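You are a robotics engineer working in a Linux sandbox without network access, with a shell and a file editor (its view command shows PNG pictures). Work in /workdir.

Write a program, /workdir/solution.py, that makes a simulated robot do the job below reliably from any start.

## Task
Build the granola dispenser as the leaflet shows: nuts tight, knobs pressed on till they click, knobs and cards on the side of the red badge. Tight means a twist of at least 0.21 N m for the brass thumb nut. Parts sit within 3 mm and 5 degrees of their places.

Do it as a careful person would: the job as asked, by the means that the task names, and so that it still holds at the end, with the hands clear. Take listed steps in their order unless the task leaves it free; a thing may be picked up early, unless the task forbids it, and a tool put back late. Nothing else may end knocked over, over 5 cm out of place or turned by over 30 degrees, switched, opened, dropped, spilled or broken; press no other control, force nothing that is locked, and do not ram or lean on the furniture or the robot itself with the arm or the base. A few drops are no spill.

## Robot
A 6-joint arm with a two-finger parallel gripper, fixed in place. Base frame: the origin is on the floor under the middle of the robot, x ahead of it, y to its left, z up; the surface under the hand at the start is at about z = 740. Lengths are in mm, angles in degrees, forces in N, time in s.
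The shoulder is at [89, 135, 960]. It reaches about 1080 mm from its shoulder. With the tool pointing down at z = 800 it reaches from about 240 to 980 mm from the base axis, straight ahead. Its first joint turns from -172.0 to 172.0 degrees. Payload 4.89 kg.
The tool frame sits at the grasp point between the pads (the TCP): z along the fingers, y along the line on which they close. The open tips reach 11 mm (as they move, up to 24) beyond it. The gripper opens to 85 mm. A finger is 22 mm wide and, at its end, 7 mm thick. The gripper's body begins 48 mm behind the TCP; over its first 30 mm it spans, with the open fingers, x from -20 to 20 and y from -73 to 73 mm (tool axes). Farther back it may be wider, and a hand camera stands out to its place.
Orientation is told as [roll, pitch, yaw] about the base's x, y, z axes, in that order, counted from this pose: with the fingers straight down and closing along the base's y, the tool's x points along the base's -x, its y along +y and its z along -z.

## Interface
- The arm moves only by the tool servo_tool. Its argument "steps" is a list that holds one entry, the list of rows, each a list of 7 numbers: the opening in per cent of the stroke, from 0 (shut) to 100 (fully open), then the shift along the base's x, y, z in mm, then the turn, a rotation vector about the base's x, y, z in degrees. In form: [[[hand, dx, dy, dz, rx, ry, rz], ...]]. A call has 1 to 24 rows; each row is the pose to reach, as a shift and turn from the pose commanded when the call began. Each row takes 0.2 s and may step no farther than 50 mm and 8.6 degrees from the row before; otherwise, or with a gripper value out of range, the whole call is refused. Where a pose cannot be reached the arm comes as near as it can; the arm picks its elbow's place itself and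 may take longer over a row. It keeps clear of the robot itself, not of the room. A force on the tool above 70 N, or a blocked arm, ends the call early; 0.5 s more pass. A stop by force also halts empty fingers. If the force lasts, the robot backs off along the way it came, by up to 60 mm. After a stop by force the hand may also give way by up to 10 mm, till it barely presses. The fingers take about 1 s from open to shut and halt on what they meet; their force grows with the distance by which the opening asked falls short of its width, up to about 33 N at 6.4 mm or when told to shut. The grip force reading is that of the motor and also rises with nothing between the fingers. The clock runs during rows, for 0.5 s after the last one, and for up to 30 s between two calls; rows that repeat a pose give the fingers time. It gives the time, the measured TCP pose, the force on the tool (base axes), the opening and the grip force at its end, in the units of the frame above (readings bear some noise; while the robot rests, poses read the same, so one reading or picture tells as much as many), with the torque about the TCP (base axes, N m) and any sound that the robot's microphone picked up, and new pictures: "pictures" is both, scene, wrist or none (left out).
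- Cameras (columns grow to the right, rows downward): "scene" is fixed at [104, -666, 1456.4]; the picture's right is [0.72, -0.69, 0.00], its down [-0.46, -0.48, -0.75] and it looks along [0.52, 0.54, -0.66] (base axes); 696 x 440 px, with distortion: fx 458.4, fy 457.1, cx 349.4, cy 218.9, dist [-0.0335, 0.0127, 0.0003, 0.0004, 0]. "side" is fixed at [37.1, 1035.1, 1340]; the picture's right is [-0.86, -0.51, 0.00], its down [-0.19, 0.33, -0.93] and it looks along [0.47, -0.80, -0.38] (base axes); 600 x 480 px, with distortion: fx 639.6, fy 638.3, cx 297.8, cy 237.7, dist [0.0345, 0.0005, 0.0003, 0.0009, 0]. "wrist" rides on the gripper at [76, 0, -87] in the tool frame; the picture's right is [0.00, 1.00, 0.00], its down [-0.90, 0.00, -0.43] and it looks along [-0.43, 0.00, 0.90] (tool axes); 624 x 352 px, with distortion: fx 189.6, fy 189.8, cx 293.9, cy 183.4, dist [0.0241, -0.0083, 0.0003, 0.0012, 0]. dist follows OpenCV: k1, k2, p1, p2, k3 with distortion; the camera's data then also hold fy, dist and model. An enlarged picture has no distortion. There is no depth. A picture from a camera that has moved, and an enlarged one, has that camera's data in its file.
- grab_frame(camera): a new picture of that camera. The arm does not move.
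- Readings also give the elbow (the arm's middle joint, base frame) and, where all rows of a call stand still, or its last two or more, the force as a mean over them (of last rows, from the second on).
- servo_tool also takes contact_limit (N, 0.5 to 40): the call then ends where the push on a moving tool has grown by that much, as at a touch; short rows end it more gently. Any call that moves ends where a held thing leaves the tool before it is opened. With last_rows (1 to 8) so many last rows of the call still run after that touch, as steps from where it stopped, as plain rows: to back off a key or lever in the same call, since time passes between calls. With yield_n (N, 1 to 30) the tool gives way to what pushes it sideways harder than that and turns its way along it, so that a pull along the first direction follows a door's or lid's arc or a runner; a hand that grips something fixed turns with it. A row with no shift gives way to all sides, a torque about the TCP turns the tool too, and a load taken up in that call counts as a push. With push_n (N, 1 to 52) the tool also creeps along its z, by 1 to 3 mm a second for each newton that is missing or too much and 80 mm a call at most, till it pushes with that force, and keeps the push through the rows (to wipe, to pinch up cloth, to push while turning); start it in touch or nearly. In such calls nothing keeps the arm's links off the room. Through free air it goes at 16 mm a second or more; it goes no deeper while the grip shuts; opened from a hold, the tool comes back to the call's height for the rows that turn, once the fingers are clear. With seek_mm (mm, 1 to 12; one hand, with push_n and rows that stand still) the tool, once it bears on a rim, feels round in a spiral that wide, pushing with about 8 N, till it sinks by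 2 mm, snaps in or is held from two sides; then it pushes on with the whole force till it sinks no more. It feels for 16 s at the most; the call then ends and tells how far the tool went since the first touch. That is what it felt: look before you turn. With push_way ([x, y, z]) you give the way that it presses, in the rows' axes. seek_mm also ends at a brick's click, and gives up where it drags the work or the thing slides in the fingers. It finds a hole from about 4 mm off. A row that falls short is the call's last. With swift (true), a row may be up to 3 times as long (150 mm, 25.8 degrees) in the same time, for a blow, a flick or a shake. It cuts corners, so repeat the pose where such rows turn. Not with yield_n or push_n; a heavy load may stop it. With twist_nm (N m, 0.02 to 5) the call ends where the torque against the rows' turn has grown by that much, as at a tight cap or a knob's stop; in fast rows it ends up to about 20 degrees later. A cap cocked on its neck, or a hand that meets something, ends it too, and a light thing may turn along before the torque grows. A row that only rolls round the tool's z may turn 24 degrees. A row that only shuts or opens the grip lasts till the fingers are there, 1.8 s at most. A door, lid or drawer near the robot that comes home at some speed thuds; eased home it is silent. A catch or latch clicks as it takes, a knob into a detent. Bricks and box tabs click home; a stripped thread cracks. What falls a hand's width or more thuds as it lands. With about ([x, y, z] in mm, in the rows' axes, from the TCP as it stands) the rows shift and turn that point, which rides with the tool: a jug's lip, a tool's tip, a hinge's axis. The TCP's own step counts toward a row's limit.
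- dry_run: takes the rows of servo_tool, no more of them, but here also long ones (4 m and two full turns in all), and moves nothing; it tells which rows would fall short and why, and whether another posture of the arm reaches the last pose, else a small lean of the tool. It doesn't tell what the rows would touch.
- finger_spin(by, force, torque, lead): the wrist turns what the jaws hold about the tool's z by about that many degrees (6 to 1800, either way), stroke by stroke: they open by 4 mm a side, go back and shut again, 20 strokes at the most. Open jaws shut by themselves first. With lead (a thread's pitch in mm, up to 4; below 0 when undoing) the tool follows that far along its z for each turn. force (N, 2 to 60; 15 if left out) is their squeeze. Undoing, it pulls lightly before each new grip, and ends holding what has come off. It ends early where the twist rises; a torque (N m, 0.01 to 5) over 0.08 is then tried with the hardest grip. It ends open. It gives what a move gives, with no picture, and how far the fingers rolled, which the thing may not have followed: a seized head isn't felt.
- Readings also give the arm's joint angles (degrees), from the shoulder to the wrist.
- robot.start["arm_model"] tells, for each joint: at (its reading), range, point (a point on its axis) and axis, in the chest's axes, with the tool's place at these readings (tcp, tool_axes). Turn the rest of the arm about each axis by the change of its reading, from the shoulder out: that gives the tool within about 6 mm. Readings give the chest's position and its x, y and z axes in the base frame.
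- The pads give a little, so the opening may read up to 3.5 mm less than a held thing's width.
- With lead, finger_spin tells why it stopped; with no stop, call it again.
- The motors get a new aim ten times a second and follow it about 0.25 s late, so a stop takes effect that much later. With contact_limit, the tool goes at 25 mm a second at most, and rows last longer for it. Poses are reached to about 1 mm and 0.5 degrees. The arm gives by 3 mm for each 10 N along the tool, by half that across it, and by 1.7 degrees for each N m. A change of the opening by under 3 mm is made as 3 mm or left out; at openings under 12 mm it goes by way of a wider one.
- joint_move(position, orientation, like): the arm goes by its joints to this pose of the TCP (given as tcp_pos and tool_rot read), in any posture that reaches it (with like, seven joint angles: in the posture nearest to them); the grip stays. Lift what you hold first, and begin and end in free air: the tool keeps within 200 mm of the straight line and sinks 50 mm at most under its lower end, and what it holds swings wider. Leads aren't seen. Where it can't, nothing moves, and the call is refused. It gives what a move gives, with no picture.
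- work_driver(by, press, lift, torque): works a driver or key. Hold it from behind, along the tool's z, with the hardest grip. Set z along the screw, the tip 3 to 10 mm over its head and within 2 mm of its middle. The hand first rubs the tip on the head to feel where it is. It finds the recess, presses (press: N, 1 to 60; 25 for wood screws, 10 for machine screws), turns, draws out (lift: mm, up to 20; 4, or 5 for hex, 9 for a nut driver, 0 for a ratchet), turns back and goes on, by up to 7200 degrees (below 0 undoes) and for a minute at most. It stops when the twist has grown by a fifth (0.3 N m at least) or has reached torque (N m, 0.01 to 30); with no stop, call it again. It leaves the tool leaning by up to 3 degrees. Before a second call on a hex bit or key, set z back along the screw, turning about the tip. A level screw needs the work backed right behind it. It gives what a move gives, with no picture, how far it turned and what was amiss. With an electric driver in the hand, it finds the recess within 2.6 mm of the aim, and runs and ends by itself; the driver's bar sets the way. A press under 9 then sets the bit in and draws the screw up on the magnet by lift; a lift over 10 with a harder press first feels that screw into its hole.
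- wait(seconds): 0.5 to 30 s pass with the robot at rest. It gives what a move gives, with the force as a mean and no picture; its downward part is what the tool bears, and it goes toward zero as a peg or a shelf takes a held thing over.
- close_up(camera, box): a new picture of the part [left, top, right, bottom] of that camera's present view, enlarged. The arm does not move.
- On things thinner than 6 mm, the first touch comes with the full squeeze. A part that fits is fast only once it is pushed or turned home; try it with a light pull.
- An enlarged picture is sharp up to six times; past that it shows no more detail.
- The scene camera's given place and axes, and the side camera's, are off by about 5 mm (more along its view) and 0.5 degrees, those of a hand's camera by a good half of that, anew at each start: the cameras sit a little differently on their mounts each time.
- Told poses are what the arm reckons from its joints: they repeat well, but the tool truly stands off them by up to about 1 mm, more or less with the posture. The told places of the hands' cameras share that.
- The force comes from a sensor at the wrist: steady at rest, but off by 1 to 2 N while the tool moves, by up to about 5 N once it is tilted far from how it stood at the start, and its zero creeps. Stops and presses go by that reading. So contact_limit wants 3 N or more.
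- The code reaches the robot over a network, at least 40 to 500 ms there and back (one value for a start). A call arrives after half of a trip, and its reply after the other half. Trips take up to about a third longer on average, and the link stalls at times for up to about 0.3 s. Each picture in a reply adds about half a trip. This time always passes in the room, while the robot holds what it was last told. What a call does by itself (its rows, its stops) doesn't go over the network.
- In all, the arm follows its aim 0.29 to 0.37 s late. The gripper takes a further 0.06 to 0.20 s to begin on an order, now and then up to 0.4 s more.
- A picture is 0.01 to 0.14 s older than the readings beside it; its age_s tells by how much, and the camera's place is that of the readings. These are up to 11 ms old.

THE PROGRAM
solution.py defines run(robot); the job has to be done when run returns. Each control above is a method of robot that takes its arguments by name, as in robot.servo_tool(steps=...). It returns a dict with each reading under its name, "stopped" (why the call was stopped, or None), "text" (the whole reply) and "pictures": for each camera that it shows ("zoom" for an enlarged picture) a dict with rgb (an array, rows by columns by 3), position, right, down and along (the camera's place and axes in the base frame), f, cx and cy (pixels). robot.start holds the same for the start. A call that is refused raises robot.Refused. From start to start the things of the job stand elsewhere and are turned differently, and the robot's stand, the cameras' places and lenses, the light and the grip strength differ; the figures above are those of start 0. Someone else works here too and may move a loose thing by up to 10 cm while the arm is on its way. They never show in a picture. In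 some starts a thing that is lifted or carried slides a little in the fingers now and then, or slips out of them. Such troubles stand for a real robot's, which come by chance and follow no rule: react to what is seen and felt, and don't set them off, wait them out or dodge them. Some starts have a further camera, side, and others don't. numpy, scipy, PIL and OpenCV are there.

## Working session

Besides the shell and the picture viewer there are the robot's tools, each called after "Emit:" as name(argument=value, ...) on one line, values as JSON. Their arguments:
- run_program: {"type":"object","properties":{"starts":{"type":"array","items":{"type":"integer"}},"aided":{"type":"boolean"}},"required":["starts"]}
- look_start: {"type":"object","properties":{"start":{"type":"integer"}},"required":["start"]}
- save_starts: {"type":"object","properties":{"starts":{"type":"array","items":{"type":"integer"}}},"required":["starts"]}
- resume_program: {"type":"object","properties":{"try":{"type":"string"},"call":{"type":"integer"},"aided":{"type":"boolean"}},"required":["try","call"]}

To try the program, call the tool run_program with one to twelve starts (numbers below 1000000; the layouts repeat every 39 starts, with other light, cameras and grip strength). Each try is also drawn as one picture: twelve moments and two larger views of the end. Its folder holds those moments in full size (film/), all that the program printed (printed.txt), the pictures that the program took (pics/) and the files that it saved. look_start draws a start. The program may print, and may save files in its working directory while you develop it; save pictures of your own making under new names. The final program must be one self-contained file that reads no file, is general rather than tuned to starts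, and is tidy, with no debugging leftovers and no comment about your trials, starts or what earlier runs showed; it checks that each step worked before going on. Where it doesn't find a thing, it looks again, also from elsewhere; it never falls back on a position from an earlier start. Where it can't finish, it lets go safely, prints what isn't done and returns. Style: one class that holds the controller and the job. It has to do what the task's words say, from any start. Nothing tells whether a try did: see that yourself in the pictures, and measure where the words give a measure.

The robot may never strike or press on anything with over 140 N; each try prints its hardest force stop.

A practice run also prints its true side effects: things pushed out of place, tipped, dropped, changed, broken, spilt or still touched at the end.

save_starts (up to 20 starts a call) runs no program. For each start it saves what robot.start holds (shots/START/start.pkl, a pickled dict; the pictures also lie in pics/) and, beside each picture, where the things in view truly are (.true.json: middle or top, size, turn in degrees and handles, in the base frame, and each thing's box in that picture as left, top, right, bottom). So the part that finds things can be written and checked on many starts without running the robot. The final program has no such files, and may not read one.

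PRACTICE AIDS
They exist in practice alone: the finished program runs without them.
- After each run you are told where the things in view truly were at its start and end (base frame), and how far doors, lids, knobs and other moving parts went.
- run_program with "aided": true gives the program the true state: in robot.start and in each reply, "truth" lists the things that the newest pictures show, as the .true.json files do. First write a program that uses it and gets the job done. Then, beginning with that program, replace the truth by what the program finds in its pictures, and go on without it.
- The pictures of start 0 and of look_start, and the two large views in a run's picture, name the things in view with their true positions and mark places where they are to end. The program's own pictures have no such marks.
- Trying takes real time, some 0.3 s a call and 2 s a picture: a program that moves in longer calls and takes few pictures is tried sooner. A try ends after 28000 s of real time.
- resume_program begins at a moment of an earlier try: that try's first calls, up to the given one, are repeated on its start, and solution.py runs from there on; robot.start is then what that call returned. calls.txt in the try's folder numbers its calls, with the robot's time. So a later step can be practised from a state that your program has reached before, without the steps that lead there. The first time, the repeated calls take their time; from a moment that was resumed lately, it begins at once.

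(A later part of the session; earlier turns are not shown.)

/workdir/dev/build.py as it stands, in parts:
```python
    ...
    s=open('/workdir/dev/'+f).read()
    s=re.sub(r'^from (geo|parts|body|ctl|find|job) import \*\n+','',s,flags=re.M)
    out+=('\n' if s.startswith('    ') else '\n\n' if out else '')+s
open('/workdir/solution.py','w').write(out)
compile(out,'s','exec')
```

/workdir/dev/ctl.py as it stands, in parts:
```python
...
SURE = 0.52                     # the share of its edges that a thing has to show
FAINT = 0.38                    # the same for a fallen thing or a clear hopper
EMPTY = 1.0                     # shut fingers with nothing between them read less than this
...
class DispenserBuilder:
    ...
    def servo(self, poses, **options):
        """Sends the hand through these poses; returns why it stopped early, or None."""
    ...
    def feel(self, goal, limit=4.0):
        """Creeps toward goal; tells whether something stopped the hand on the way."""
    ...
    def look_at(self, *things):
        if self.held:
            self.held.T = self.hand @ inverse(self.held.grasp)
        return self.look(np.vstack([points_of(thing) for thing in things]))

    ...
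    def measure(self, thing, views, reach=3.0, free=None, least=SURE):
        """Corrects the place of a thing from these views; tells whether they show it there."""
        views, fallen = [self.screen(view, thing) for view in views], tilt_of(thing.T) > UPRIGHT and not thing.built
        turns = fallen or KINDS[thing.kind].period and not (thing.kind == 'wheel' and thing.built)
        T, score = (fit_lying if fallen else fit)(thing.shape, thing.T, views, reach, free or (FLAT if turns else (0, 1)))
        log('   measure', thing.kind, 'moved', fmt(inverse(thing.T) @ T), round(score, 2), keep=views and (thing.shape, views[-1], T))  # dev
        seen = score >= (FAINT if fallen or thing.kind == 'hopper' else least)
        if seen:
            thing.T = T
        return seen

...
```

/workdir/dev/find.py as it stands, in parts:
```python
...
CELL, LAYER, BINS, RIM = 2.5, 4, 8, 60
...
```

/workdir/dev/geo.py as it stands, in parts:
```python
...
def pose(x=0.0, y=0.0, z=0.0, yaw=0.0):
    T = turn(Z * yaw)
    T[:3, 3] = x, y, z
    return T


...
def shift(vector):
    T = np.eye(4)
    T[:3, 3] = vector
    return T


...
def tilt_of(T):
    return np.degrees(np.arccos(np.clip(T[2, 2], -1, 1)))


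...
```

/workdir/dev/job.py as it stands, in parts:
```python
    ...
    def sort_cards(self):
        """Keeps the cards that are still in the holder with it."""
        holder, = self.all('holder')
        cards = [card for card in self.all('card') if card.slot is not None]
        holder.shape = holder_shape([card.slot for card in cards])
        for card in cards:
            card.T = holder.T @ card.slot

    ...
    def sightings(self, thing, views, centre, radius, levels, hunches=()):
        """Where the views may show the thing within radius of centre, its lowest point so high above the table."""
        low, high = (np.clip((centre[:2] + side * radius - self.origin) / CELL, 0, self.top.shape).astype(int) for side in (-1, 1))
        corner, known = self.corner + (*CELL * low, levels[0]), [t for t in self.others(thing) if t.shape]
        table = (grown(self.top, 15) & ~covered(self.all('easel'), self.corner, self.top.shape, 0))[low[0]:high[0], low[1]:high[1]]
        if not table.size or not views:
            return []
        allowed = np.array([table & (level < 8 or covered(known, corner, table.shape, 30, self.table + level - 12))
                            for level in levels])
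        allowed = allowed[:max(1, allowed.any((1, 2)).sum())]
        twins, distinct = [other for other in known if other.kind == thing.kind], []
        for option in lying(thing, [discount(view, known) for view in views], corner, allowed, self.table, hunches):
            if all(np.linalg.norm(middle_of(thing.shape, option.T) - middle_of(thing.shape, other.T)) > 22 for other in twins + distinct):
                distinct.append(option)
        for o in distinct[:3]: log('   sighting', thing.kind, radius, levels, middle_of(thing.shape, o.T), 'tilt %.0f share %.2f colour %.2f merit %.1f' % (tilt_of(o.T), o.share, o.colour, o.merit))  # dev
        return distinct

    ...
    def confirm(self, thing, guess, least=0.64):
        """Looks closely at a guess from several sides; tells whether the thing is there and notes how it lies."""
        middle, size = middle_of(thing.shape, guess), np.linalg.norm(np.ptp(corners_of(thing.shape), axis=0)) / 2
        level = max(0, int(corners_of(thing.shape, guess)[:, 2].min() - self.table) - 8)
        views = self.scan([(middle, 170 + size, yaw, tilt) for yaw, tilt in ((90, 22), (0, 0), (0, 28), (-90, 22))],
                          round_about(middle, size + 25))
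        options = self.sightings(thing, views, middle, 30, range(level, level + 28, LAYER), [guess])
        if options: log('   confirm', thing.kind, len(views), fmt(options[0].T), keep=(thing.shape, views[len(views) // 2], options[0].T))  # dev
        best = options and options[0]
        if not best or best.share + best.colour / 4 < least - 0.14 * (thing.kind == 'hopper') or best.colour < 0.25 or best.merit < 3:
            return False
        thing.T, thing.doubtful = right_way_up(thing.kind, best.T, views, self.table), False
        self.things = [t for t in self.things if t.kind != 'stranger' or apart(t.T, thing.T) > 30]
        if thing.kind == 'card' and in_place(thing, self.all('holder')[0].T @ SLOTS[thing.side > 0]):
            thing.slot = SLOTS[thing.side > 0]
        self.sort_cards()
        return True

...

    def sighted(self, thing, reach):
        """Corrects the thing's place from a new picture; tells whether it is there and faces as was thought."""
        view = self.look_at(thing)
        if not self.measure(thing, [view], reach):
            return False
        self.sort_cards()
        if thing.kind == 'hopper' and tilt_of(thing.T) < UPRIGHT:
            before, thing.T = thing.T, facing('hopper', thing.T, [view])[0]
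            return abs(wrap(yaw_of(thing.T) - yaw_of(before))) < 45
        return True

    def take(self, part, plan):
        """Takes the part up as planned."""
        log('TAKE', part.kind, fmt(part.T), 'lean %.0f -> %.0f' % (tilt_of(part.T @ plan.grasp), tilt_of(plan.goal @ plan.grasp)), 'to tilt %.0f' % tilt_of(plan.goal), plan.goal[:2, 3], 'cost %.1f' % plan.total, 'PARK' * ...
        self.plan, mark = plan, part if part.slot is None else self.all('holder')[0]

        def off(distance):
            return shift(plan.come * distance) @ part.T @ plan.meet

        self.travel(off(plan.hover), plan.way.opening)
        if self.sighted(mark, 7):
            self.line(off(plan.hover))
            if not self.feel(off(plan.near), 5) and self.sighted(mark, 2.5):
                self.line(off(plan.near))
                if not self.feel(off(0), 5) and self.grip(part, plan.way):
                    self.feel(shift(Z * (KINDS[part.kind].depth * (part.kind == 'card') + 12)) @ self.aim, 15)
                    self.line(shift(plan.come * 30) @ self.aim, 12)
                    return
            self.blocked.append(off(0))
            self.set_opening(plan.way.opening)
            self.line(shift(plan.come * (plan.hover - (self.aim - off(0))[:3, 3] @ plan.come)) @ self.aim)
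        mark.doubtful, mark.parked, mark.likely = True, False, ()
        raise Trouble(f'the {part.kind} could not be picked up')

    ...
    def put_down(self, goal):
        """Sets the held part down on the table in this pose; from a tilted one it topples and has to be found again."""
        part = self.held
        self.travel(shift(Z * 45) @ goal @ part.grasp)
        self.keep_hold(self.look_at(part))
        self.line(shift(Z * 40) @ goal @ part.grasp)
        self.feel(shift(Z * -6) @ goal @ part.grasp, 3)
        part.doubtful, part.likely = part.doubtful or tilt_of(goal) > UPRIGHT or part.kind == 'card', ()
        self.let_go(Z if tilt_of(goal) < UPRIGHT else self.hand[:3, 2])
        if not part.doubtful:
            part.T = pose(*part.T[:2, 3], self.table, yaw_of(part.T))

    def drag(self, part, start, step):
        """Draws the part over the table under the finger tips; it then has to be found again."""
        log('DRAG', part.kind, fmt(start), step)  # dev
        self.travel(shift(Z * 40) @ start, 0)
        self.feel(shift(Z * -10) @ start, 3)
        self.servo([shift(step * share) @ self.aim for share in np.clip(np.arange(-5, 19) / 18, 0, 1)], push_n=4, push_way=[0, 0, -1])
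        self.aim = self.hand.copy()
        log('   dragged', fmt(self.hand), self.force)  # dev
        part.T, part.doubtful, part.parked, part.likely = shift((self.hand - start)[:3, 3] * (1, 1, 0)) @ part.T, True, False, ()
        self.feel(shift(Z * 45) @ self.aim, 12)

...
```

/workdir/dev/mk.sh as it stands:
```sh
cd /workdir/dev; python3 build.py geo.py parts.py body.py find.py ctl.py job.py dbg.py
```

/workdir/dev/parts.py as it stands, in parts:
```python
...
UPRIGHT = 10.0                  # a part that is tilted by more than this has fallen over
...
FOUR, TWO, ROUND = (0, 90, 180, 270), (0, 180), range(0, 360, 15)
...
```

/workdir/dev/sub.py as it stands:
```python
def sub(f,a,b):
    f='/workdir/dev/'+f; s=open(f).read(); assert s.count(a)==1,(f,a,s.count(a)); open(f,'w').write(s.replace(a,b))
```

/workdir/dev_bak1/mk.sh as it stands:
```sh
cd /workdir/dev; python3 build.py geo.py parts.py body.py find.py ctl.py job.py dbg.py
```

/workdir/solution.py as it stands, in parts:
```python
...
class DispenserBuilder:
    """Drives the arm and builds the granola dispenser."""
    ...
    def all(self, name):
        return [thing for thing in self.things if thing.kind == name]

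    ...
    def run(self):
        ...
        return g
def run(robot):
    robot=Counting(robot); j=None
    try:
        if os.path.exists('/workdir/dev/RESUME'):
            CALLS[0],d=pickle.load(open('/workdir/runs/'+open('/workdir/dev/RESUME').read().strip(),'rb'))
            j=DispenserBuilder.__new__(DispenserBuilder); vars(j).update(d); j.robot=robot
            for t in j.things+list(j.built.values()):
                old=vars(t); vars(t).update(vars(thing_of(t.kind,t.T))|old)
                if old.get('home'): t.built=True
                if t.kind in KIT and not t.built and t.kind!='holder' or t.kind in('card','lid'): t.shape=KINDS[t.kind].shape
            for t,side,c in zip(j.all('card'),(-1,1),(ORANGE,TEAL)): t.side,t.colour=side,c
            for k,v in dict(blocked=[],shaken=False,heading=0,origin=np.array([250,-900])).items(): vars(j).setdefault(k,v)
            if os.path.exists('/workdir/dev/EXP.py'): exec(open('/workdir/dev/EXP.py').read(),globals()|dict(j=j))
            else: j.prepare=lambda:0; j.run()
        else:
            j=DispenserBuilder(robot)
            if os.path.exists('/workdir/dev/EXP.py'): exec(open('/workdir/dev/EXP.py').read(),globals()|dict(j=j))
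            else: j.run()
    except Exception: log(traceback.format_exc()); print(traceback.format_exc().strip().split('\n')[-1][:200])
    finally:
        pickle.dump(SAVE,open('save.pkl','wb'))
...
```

```bash
cd /workdir/dev && mkdir -p bak50 && cp geo.py parts.py body.py find.py ctl.py job.py dbg.py bak50/ && cat > /tmp/e.py <<'EOF'
from sub import sub
sub('ctl.py', """        seen = score >= (FAINT if fallen or thing.kind == 'hopper' else least)
""", """        drawbacks = int(fallen) + (thing.kind == 'hopper')
        seen = score >= (FAINT - 0.05 * drawbacks if drawbacks else least)
""")
sub('ctl.py', "FAINT = 0.38                    # the same for a fallen thing or a clear hopper", "FAINT = 0.38                    # the same for a pale thing; a clear or a fallen one may show still fewer")
sub('job.py', """    def sighted(self, thing, reach):
        \"\"\"Corrects the thing's place from a new picture; tells whether it is there and faces as was thought.\"\"\"
        view = self.look_at(thing)
        if not self.measure(thing, [view], reach):
            return False
        self.sort_cards()
        if thing.kind == 'hopper' and tilt_of(thing.T) < UPRIGHT:
""", """    def sighted(self, thing, afar):
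        \"\"\"Corrects the thing's place from a new picture; tells whether it is there and faces as was thought.\"\"\"
        view = self.look_at(thing)
        if not self.measure(thing, [view], 7 if afar else 2.5):
            return False
        self.sort_cards()
        if afar and thing.kind == 'hopper' and tilt_of(thing.T) < UPRIGHT:
""")
sub('job.py', "if self.sighted(mark, 7):", "if self.sighted(mark, afar=True):")
sub('job.py', "self.sighted(mark, 2.5):", "self.sighted(mark, afar=False):")
sub('job.py', "part.doubtful or tilt_of(goal) > UPRIGHT or part.kind == 'card', ()", "part.doubtful or tilt_of(goal) > UPRIGHT or part.kind in ('card', 'hopper'), ()")
sub('job.py', """        options = self.sightings(thing, views, middle, 30, range(level, level + 28, LAYER), [guess])
""", """        options = self.sightings(thing, views, middle, 30, range(level, level + 28, LAYER), [guess @ pose(yaw=yaw) for yaw in FOUR])
""")
sub('job.py', """        if not table.size or not views:
""", """        if not table.size or len(views) < 2:
""")
sub('job.py', """        self.feel(shift(Z * -10) @ start, 3)
        self.servo([shift(step * share) @ self.aim for share in np.clip(np.arange(-5, 19) / 18, 0, 1)], push_n=4, push_way=[0, 0, -1])
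""", """        push = max(1, 4 + self.force[2])
        self.feel(shift(Z * -10) @ start, 3)
        shares = np.clip(np.arange(-5, 19) / 18, 0, 1)
        self.servo([shift(step * share) @ self.aim for share in shares], push_n=push, push_way=[0, 0, -1])
""")
EOF
python3 /tmp/e.py 2>&1 || PYTHONPATH=. python3 /tmp/e.py; sh mk.sh; ls RESUME EXP.py DROP 2>&1 | head -3; cat DROP_; cat an.py
```

```text
Traceback (most recent call last):
  File "/tmp/e.py", line 1, in <module>
    from sub import sub
ModuleNotFoundError: No module named 'sub'
ls: cannot access 'RESUME': No such file or directory
ls: cannot access 'EXP.py': No such file or directory
ls: cannot access 'DROP': No such file or directory
dict(nut=.25,chute=.4,housing=.4,wheel=.4,knob=.25,seal=.4,hopper=.4,card=.4,lid=.4)
import sys,re,glob
def nums(s): return [float(x) for x in re.findall(r'-?\d+\.\d*(?:e-?\d+)?',s)]
for d in sorted(glob.glob('/workdir/runs/%s*'%sys.argv[1])):
    out=[]; step=''; L=open(d+'/log.txt').read().split('\n'); shorts=0; c=0
    def flush():
        global shorts
        if shorts>(2 if 'knob' not in step else 4): out.append('%s probes%d'%(step,shorts))
        shorts=0
    for l in L:
        m=re.match(r' *(\d+) +(.*)',l)
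        if not m:
            if re.match(r'\S*(Error|Trouble|Refused)',l): out.append('!! '+l[:120])
            continue
        c,t=m.groups(); tag=(re.findall(r'#\d+',t) or [''])[0]; n=nums(t); t=re.sub(r' +',' ',t)
        if t.startswith('checkpoint'): flush(); step=''.join(t.split()[1:3])
        elif t.startswith('short'): shorts+=1
        elif t.startswith('found'):
            if not t.endswith('[]'): out.append('missing '+t[t.rindex('['):])
        elif t.startswith('TAKE'):
            g=re.search(r'lean (\d+) -> (\d+) to tilt (\d+) \[ ?(\S+) +(\S+?) ?\] cost (\S+)',t)
            if t.split()[1] not in step or float(g[6])>22 or 'PARK' in t or abs(n[3])+abs(n[4])>8: out.append('@%s take %s %s>%s t%s c%.0f'%(c,t.split()[1],g[1],g[2],g[3],float(g[6])))
        elif t.startswith('in hand'):
            if n[6]<0.45 and 'card' not in step: out.append('%s@%s hand %.2f%s'%(step,c,n[6],tag))
        elif t.startswith('measure'):
            if n[6]<(0.38 if 'hopper' in t else 0.5): out.append('%s@%s %s %.2f%s'%(step,c,t.split()[1],n[6],tag))
        elif t.startswith('TROUBLE') and not (out and 'DROP' in out[-1]): out.append('\n   %s@%s %s'%(step,c,t[12:70]))
        elif t.startswith('DROPPED'): out.append('\n   DROP %s(%s)'%(t.split()[1],','.join('%.0f'%x for x in n)))
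        elif t.startswith('neighbour'): out.append(t)
        elif t.startswith('sighting'):
            g=re.search(r'sighting (\w+) (\d+) range\((\d+).*\[(.*)\] tilt (\d+) share (\S+) colour (\S+) merit (\S+)',t)
            if not out or not out[-1].startswith('s%s@%s'%(g[2],c)): out.append('s%s@%s %s(%s)t%s %s/%s/%s'%(g[2],c,g[1],','.join('%.0f'%x for x in nums(g[4])),g[5],g[6],g[7],g[8]))
        elif t.startswith('confirm'): out[-1]+=tag
        elif t.startswith('stop') and 'touch' not in t[:11] and 'left the tool' not in t: out.append('%s@%s %s'%(step,c,t[:90]))
        elif t.startswith('calibration') and min(n[12:])<0.6: out.append('cal %.2f'%min(n[12:]))
    flush(); print(d.split('/')[-1],'calls',c,open(d+'/printed.txt').read().strip().split('\n')[-1][:40],'|','; '.join(out)[:int(sys.argv[2]) if len(sys.argv)>2 else 1200])
```

```bash
cd /workdir/dev && cat geo.py
```

```text
import functools
import itertools
from types import SimpleNamespace as Record

import cv2
import numpy as np
from scipy.spatial.transform import Rotation

X, Y, Z = np.eye(3)


# ---------------------------------------------------------------- poses (4 x 4, mm and degrees)

def pose(x=0.0, y=0.0, z=0.0, yaw=0.0):
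    T = turn(Z * yaw)
    T[:3, 3] = x, y, z
    return T


def turn(rotvec, about=(0.0, 0.0, 0.0)):
    T = np.eye(4)
    T[:3, :3] = Rotation.from_rotvec(np.radians(rotvec)).as_matrix()
    T[:3, 3] = about - T[:3, :3] @ about
    return T


def shift(vector):
    T = np.eye(4)
    T[:3, 3] = vector
    return T


def inverse(T):
    out = np.eye(4)
    out[:3, :3] = T[:3, :3].T
    out[:3, 3] = -T[:3, :3].T @ T[:3, 3]
    return out


def apply(T, points):
    return np.asarray(points, float) @ T[:3, :3].T + T[:3, 3]


def rotvec_of(T):
    return np.degrees(Rotation.from_matrix(T[:3, :3]).as_rotvec())


def yaw_of(T):
    return np.degrees(np.arctan2(T[1, 0], T[0, 0]))


def tilt_of(T):
    return np.degrees(np.arccos(np.clip(T[2, 2], -1, 1)))


def apart(A, B):
    """How far two poses lie apart on the plan."""
    return np.linalg.norm((A - B)[:2, 3])


def wrap(angle, period=360.0):
    return (angle + period / 2) % period - period / 2


def unit(v):
    return v / np.maximum(np.linalg.norm(v, axis=-1, keepdims=True), 1e-9)


def twisted(T, twist):
    """T moved by a small shift (mm) and turn (degrees) along its own axes."""
    return T @ shift(twist[:3]) @ turn(twist[3:])


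# ---------------------------------------------------------------- shapes: edges, faces and rods

def shape(edges=(), faces=(), rods=()):
    """Edges show in pictures, faces hide them, and rods (end, end, radius) show by their outline."""
    return Record(edges=np.reshape(edges, (-1, 2, 3)).astype(float),
                  faces=np.reshape(faces, (-1, 4, 3)).astype(float), rods=list(rods))


def join(*shapes):
    return shape(np.concatenate([s.edges for s in shapes]), np.concatenate([s.faces for s in shapes]),
                 [rod for s in shapes for rod in s.rods])


def placed(s, T):
    return shape(apply(T, s.edges), apply(T, s.faces), [(apply(T, a), apply(T, b), r) for a, b, r in s.rods])


def both(s):
    """A shape and its mirror image in x."""
    return join(s, placed(s, np.diag([-1.0, 1, 1, 1])))


def lofted(rings, marked, trim=0.0, ribs=()):
    rings = np.array(rings, float)
    after = np.roll(rings, -1, axis=1)
    inward = unit(after - rings) * trim
    edges = [np.stack([rings + inward, after - inward], 2)[list(marked)], np.stack([rings[:-1], rings[1:]], 2)[list(ribs)]]
    return shape(np.concatenate(edges), np.stack([rings[:-1], after[:-1], after[1:], rings[1:]], 2))


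def square(profile, marked=(), longer=0.0, trim=3.0, ribs=()):
    """A profile of (half width, height) swept round a rectangle; edges run round it at the marked
    corners of the profile, and up it along the stretches named in ribs."""
    return lofted([[(sx * (r + longer), sy * r, z) for sx, sy in ((1, 1), (-1, 1), (-1, -1), (1, -1))]
                   for r, z in profile], marked, trim, ribs)


def lathe(profile, marked=(), outlined=(), sides=20):
    """A profile of (radius, height) swept round z; outlined names its straight stretches."""
    a = np.arange(sides) * 2 * np.pi / sides
    grow = 1 + (np.pi / sides) ** 2 / 3
    s = lofted([np.stack([r * grow * np.cos(a), r * grow * np.sin(a), z + 0 * a], 1) for r, z in profile], marked)
    s.faces[..., :2] *= 0.98
    s.rods = [(Z * profile[i][1], Z * profile[i + 1][1], profile[i][0]) for i in outlined]
    return s


def block(xs, ys, zs, marked=(), trim=1.0):
    """A box; marked may hold 0 for the edges of its foot and 1 for those of its top."""
    rings = [[(xs[0], ys[0], z), (xs[1], ys[0], z), (xs[1], ys[1], z), (xs[0], ys[1], z)] for z in zs]
    return join(lofted(rings, marked, trim), shape(faces=rings))


def lines(*edges):
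    return shape(edges)


def corners_of(s, T=np.eye(4)):
    return apply(T, np.vstack([s.edges.reshape(-1, 3), s.faces.reshape(-1, 3)]))


def middle_of(s, T=np.eye(4)):
    corners = corners_of(s, T)
    return (corners.min(0) + corners.max(0)) / 2


def laid(s, tilt, spin=0):
    """The pose of a shape that lies tilted so, with its middle over the origin and its lowest point at height 0."""
    T = turn(X * tilt) @ pose(yaw=spin)
    return shift(-np.r_[middle_of(s, T)[:2], corners_of(s, T)[:, 2].min()]) @ T


def skin_of(s, count=120):
    """Points spread evenly over the shape's faces."""
    areas = np.cumsum(np.linalg.norm(np.cross(s.faces[:, 2] - s.faces[:, 0], s.faces[:, 3] - s.faces[:, 1]), axis=1))
    a, b, c, d = s.faces[np.searchsorted(areas, (np.arange(count) + 0.5) / count * areas[-1])].transpose(1, 0, 2)
    u, v = (0.15 + 0.7 * (np.arange(count)[:, None] * step % 1) for step in (0.618, 0.414))
    return (a + (b - a) * u) * (1 - v) + (d + (c - d) * u) * v


def hidden(points, eye, faces):
    """Which points have a face between them and the eye."""
    if not len(faces) or not len(points):
        return np.zeros(len(points), bool)
    rays = eye - points
    length = np.linalg.norm(rays, axis=1, keepdims=True)
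    rays = rays / length
    normal = unit(np.cross(faces[:, 2] - faces[:, 0], faces[:, 3] - faces[:, 1]))
    slope = rays @ normal.T
    depth = ((faces[:, 0] * normal).sum(1) - points @ normal.T) / np.where(abs(slope) < 1e-6, 1e-6, slope)
    hit = (depth > 0.5) & (depth < length) & (abs(slope) > 1e-3)
    for i in range(4):
        inward = np.cross(normal, faces[:, (i + 1) % 4] - faces[:, i])
        hit &= points @ inward.T + depth * (rays @ inward.T) >= (faces[:, i] * inward).sum(1) - 1e-6
    return hit.any(1)


def visible_pieces(s, eye, blockers=None, length=10.0):
    """The shape's edges and outlines, cut into short pieces, that the eye (in its frame) can see."""
    edges = list(s.edges)
    for a, b, r in s.rods:
        axis = unit(b - a)
        toward = eye - a - axis * ((eye - a) @ axis)
        near = r / max(np.linalg.norm(toward), 1.01 * r)
        for side in (-1, 1):
            out = r * (unit(toward) * near + side * np.cross(axis, unit(toward)) * np.sqrt(1 - near ** 2))
            edges.append(np.array([a + out + axis * 0.7, b + out - axis * 0.7]))
    pieces = []
    for a, b in edges:
        cuts = np.linspace(a, b, max(1, round(np.linalg.norm(b - a) / length)) + 1)
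        pieces.append(np.stack([cuts[:-1], cuts[1:]], 1))
    pieces = np.concatenate(pieces)
    faces = s.faces if blockers is None else np.concatenate([s.faces, blockers])
    probes = pieces[:, :1] + (pieces[:, 1:] - pieces[:, :1]) * np.array([0.15, 0.85])[:, None]
    return pieces[~hidden(probes.reshape(-1, 3), eye, faces).reshape(-1, 2).any(1)]


# ---------------------------------------------------------------- pictures

def view_of(picture):
    """A picture with its camera's pose and a tone-evened copy for finding edges."""
    told = np.eye(4)
    u, _, vt = np.linalg.svd(np.stack([picture['right'], picture['down'], picture['along']], 1))
    told[:3, :3], told[:3, 3] = u @ vt, picture['position']
    tone = cv2.GaussianBlur(16 * np.sqrt(picture['rgb'].astype(np.float32) + 6), (0, 0), 0.7)
    return Record(rgb=picture['rgb'], tone=tone, told=told, T=told, size=picture['rgb'].shape[1::-1],
                  f=np.array([picture['f'], picture.get('fy', picture['f'])]),
                  c=np.array([picture['cx'], picture['cy']]), dist=picture.get('dist'),
                  blockers=np.zeros((0, 4, 3)), taken=None)


def project(view, points):
    """Pixels of points; those behind the camera or far off its axis get pixels outside the picture."""
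    local = apply(inverse(view.T), points)
    xy = local[..., :2] / np.maximum(local[..., 2:], 1e-3)
    if view.dist is not None:
        k1, k2, p1, p2 = view.dist[:4]
        x, y = xy[..., 0], xy[..., 1]
        r2 = np.minimum(x * x + y * y, 4.5)
        k = 1 + k1 * r2 + k2 * r2 * r2
        xy = np.stack([x * k + 2 * p1 * np.clip(x * y, -3, 3) + p2 * (r2 + 2 * np.minimum(x * x, 4.5)),
                       y * k + 2 * p2 * np.clip(x * y, -3, 3) + p1 * (r2 + 2 * np.minimum(y * y, 4.5))], -1)
    return np.clip(xy * view.f + view.c, -1e4, 1e4)


def inside(view, pixels, border=2):
    return ((pixels >= border) & (pixels <= np.array(view.size) - 1 - border)).all(-1)


def sample(image, pixels):
    grid = np.asarray(pixels, np.float32).reshape(len(pixels), -1, 2)
    found = cv2.remap(image, grid, None, cv2.INTER_LINEAR, borderMode=cv2.BORDER_REPLICATE)
    return found.reshape(pixels.shape[:-1] + image.shape[2:])


# ---------------------------------------------------------------- fitting a shape to pictures

def edge_evidence(s, T, view, reach, length=10.0):
    """For each visible piece of edge: where the picture shows edges across it, within reach (mm)."""
    back = inverse(T)
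    pieces = apply(T, visible_pieces(s, apply(back, view.T[:3, 3]), apply(back, view.blockers), length))
    ends = project(view, pieces)
    span = np.linalg.norm(ends[:, 1] - ends[:, 0], axis=1)
    keep = inside(view, ends).all(1) & (span > 1.5)
    if view.taken is not None and len(ends):
        keep &= sample(view.taken, ends.mean(1)) == 0
    pieces, ends, span = pieces[keep], ends[keep], span[keep]
    if not len(pieces):
        return None
    middle = pieces.mean(1)
    across = unit(ends[:, 1] - ends[:, 0]) @ np.array([[0, 1], [-1, 0]])
    here = project(view, middle)
    gain = np.stack([((project(view, middle + 0.1 * e) - here) * across).sum(1) / 0.1 for e in (X, Y, Z)], 1)
    scale = np.linalg.norm(gain, axis=1)
    half = int(np.ceil(reach * np.median(scale) / 0.5)) + 4
    steps = np.arange(-half, half + 1) * 0.5
    count = int(np.clip(np.median(span) / 1.5, 4, 14))
    along = ends[:, :1] + (ends[:, 1:] - ends[:, :1]) * ((np.arange(count) + 0.5) / count)[:, None]
    profile = sample(view.tone, along[:, :, None] + across[:, None, None] * steps[:, None]).mean(1)
    change = profile[:, 2:] - profile[:, :-2]
    grey = change.mean(2, keepdims=True)
    slope = np.sqrt(grey[..., 0] ** 2 + 3 * ((change - grey) ** 2).mean(2))
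    before, at, after = slope[:, :-2], slope[:, 1:-1], slope[:, 2:]
    peak = np.where((at >= before) & (at > after), at, 0)
    place = steps[2:-2] + 0.25 * (before - after) / np.minimum(before - 2 * at + after, -1e-6)
    best = np.argsort(-peak, axis=1)[:, :int(4 + reach)]
    peak, place = np.take_along_axis(peak, best, 1), np.take_along_axis(place, best, 1)
    floor = 0.8 + 3 * np.percentile(slope, 25)
    strength = peak ** 2 / (peak ** 2 + floor ** 2 + 0.04 * peak[:, :1] ** 2)
    return Record(points=middle, normal=gain / scale[:, None], offset=np.where(peak > 0, place, 0) / scale[:, None],
                  strength=strength, weight=np.minimum(np.linalg.norm(pieces[:, 1] - pieces[:, 0], axis=1) / 8, 1) ** 0.5,
                  pixel=1 / scale)


def twist_rates(evidence, T):
    """How far each piece moves across itself for each mm and degree of a twist of the frame T."""
    normal = evidence.normal @ T[:3, :3]
    return np.hstack([normal, np.radians(np.cross(apply(inverse(T), evidence.points), normal))])


def stacked(found):
    width = max(e.offset.shape[1] for e in found)
    wide = {key: np.vstack([np.pad(getattr(e, key), ((0, 0), (0, width - e.offset.shape[1]))) for e in found])
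            for key in ('offset', 'strength')}
    return Record(**wide, **{key: np.concatenate([getattr(e, key) for e in found])
                             for key in ('points', 'normal', 'weight', 'pixel')})


def agreement(evidence, moved, blur):
    """How well each piece, moved across itself so far, lies on an edge, and that edge's offset."""
    width = np.hypot(blur, 0.6 * evidence.pixel)[:, None]
    match = evidence.strength * np.exp(-0.5 * ((evidence.offset - moved[..., None]) / width) ** 2)
    best = match.argmax(-1)
    return match.max(-1), evidence.offset[np.arange(len(width)), best]


def settle(evidence, rates, start, spread, blurs):
    """Weighted least squares on the nearest edges; spread is the expected size of each unknown."""
    x = np.array(start, float)
    for blur in blurs:
        for _ in range(4):
            match, offset = agreement(evidence, rates @ x, blur)
            w = match * evidence.weight / (0.3 ** 2 + evidence.pixel ** 2)
            x = np.linalg.solve((rates.T * w) @ rates + np.diag(1 / np.square(spread)), (rates.T * w) @ offset)
    return x, np.average(agreement(evidence, rates @ x, 0.35)[0], weights=evidence.weight)


FLAT = (0, 1, 5)


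def fit(s, T, views, reach=3.0, free=FLAT, swing=3.0):
    """The pose near T (within about reach mm and swing degrees, in the free ways) that suits the views best.

    Returns the pose and the share of the visible edges that the pictures bear out."""
    free, score = list(free), 0.0
    radius = np.linalg.norm(s.edges[..., :2], axis=-1).max()
    while True:
        limits = np.array([reach] * 3 + [swing] * 3)[free]
        scope = reach + (np.radians(swing) * radius * 0.7 if max(free) > 2 else 0)
        found = [e for e in (edge_evidence(s, T, v, 1.2 * scope + 0.5) for v in views) if e]
        if sum(len(e.points) for e in found) < 4:
            return T, 0.0
        evidence = stacked(found)
        rates = twist_rates(evidence, T)[:, free]
        last = reach <= 1.0
        count = {1: 81, 2: 13, 3: 7}.get(len(free), 5)
        blur = max(0.4, scope / max(5, count - 2))
        if last or len(free) > 4:
            x, score = settle(evidence, rates, 0 * limits, limits * 3, (blur * 1.5, blur, 0.3 if last else blur / 2))
        else:
            grid = np.array(list(itertools.product(np.linspace(-1, 1, count), repeat=len(free)))) * limits
            totals = agreement(evidence, grid @ rates.T, blur)[0] @ evidence.weight
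            x, score = max((settle(evidence, rates, grid[i], limits * 3, (blur, blur / 2, 0.3))
                            for i in np.argsort(-totals)[:6]), key=lambda result: result[1])
        twist = np.zeros(6)
        twist[free] = x
        T = twisted(T, twist)
        if last:
            return T, score
        reach, swing = (1.0, min(swing, np.degrees(1 / radius))) if reach <= 4 else (reach / 3, swing / 2.5)


def fit_lying(s, T, views, reach=3.0, free=FLAT, swing=3.0):
    """As fit, but in level axes through the shape's middle."""
    frame = shift(middle_of(s, T))
    moved, score = fit(placed(s, inverse(frame) @ T), frame, views, reach, free, swing)
    return moved @ inverse(frame) @ T, score


def proof(s, T, views):
    """How much of the shape's edge the views bear out in this pose, less a part of what they don't."""
    found = [e for e in (edge_evidence(s, T, view, 1.5) for view in views) if e]
    return sum((agreement(e, np.zeros(len(e.points)), 0.35)[0] - 0.3) @ e.weight for e in found) / len(views)


def calibration(s, T, views):
    """Fits the shape's pose and the camera's place on the hand together; returns both."""
    correction = np.eye(4)
    for reach, blurs in ((9, (4, 3, 2)), (6, (3, 2, 1)), (3, (1, 0.6, 0.4)), (1.5, (0.5, 0.3)), (1.5, (0.4, 0.3))):
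        for view in views:
            view.T = view.told @ correction
        found = [(e, view) for view in views for e in [edge_evidence(s, T, view, reach)] if e]
        rates = np.vstack([np.hstack([twist_rates(e, T), -twist_rates(e, view.T)]) for e, view in found])
        x, _ = settle(stacked([e for e, _ in found]), rates, np.zeros(12), (10, 10, 10, 1, 1, 5, 5, 5, 5, 1, 1, 1), blurs)
        T, correction = twisted(T, x[:6]), twisted(correction, x[6:])
    return T, correction
```

```bash
cd /workdir/dev && grep -c "drawbacks\|afar\|len(views) < 2\|push_n=push" ../solution.py && cat > final.py <<'EOF'
import re
out=''
for f in 'geo parts body find ctl job'.split():
    s=open('/workdir/dev/%s.py'%f).read()
    s=re.sub(r'^from (geo|parts|body|ctl|find|job) import \*\n+','',s,flags=re.M)
    s=re.sub(r'^.*# dev\n','',s,flags=re.M)
    out+=('\n' if s.startswith('    ') else '\n\n' if out else '')+s
out=open('/workdir/dev/head.txt').read()+out+'\n\ndef run(robot):\n    DispenserBuilder(robot).run()\n'
compile(out,'s','exec')
open('/workdir/solution.py','w').write(out)
print(len(out.split('\n')),'lines; longest',max(map(len,out.split('\n'))))
EOF
cat > head.txt <<'EOF'
"""Builds the granola dispenser from the kit on the table, in the leaflet's order.

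The parts are found by fitting models of their edges to pictures from the hand's camera. Each one is measured again
before it is gripped, watched in the fingers, felt into its seat and checked there. What has been moved or has fallen
is looked for, stood up if need be, and fitted after all.
"""
EOF
cp ../solution.py /tmp/dev_solution.py; python3 final.py; python3 -m pyflakes ../solution.py 2>&1 | head; cp ../solution.py /tmp/final_solution.py; sh mk.sh
```

```text
9
1974 lines; longest 148
python3.13: No module named pyflakes
```

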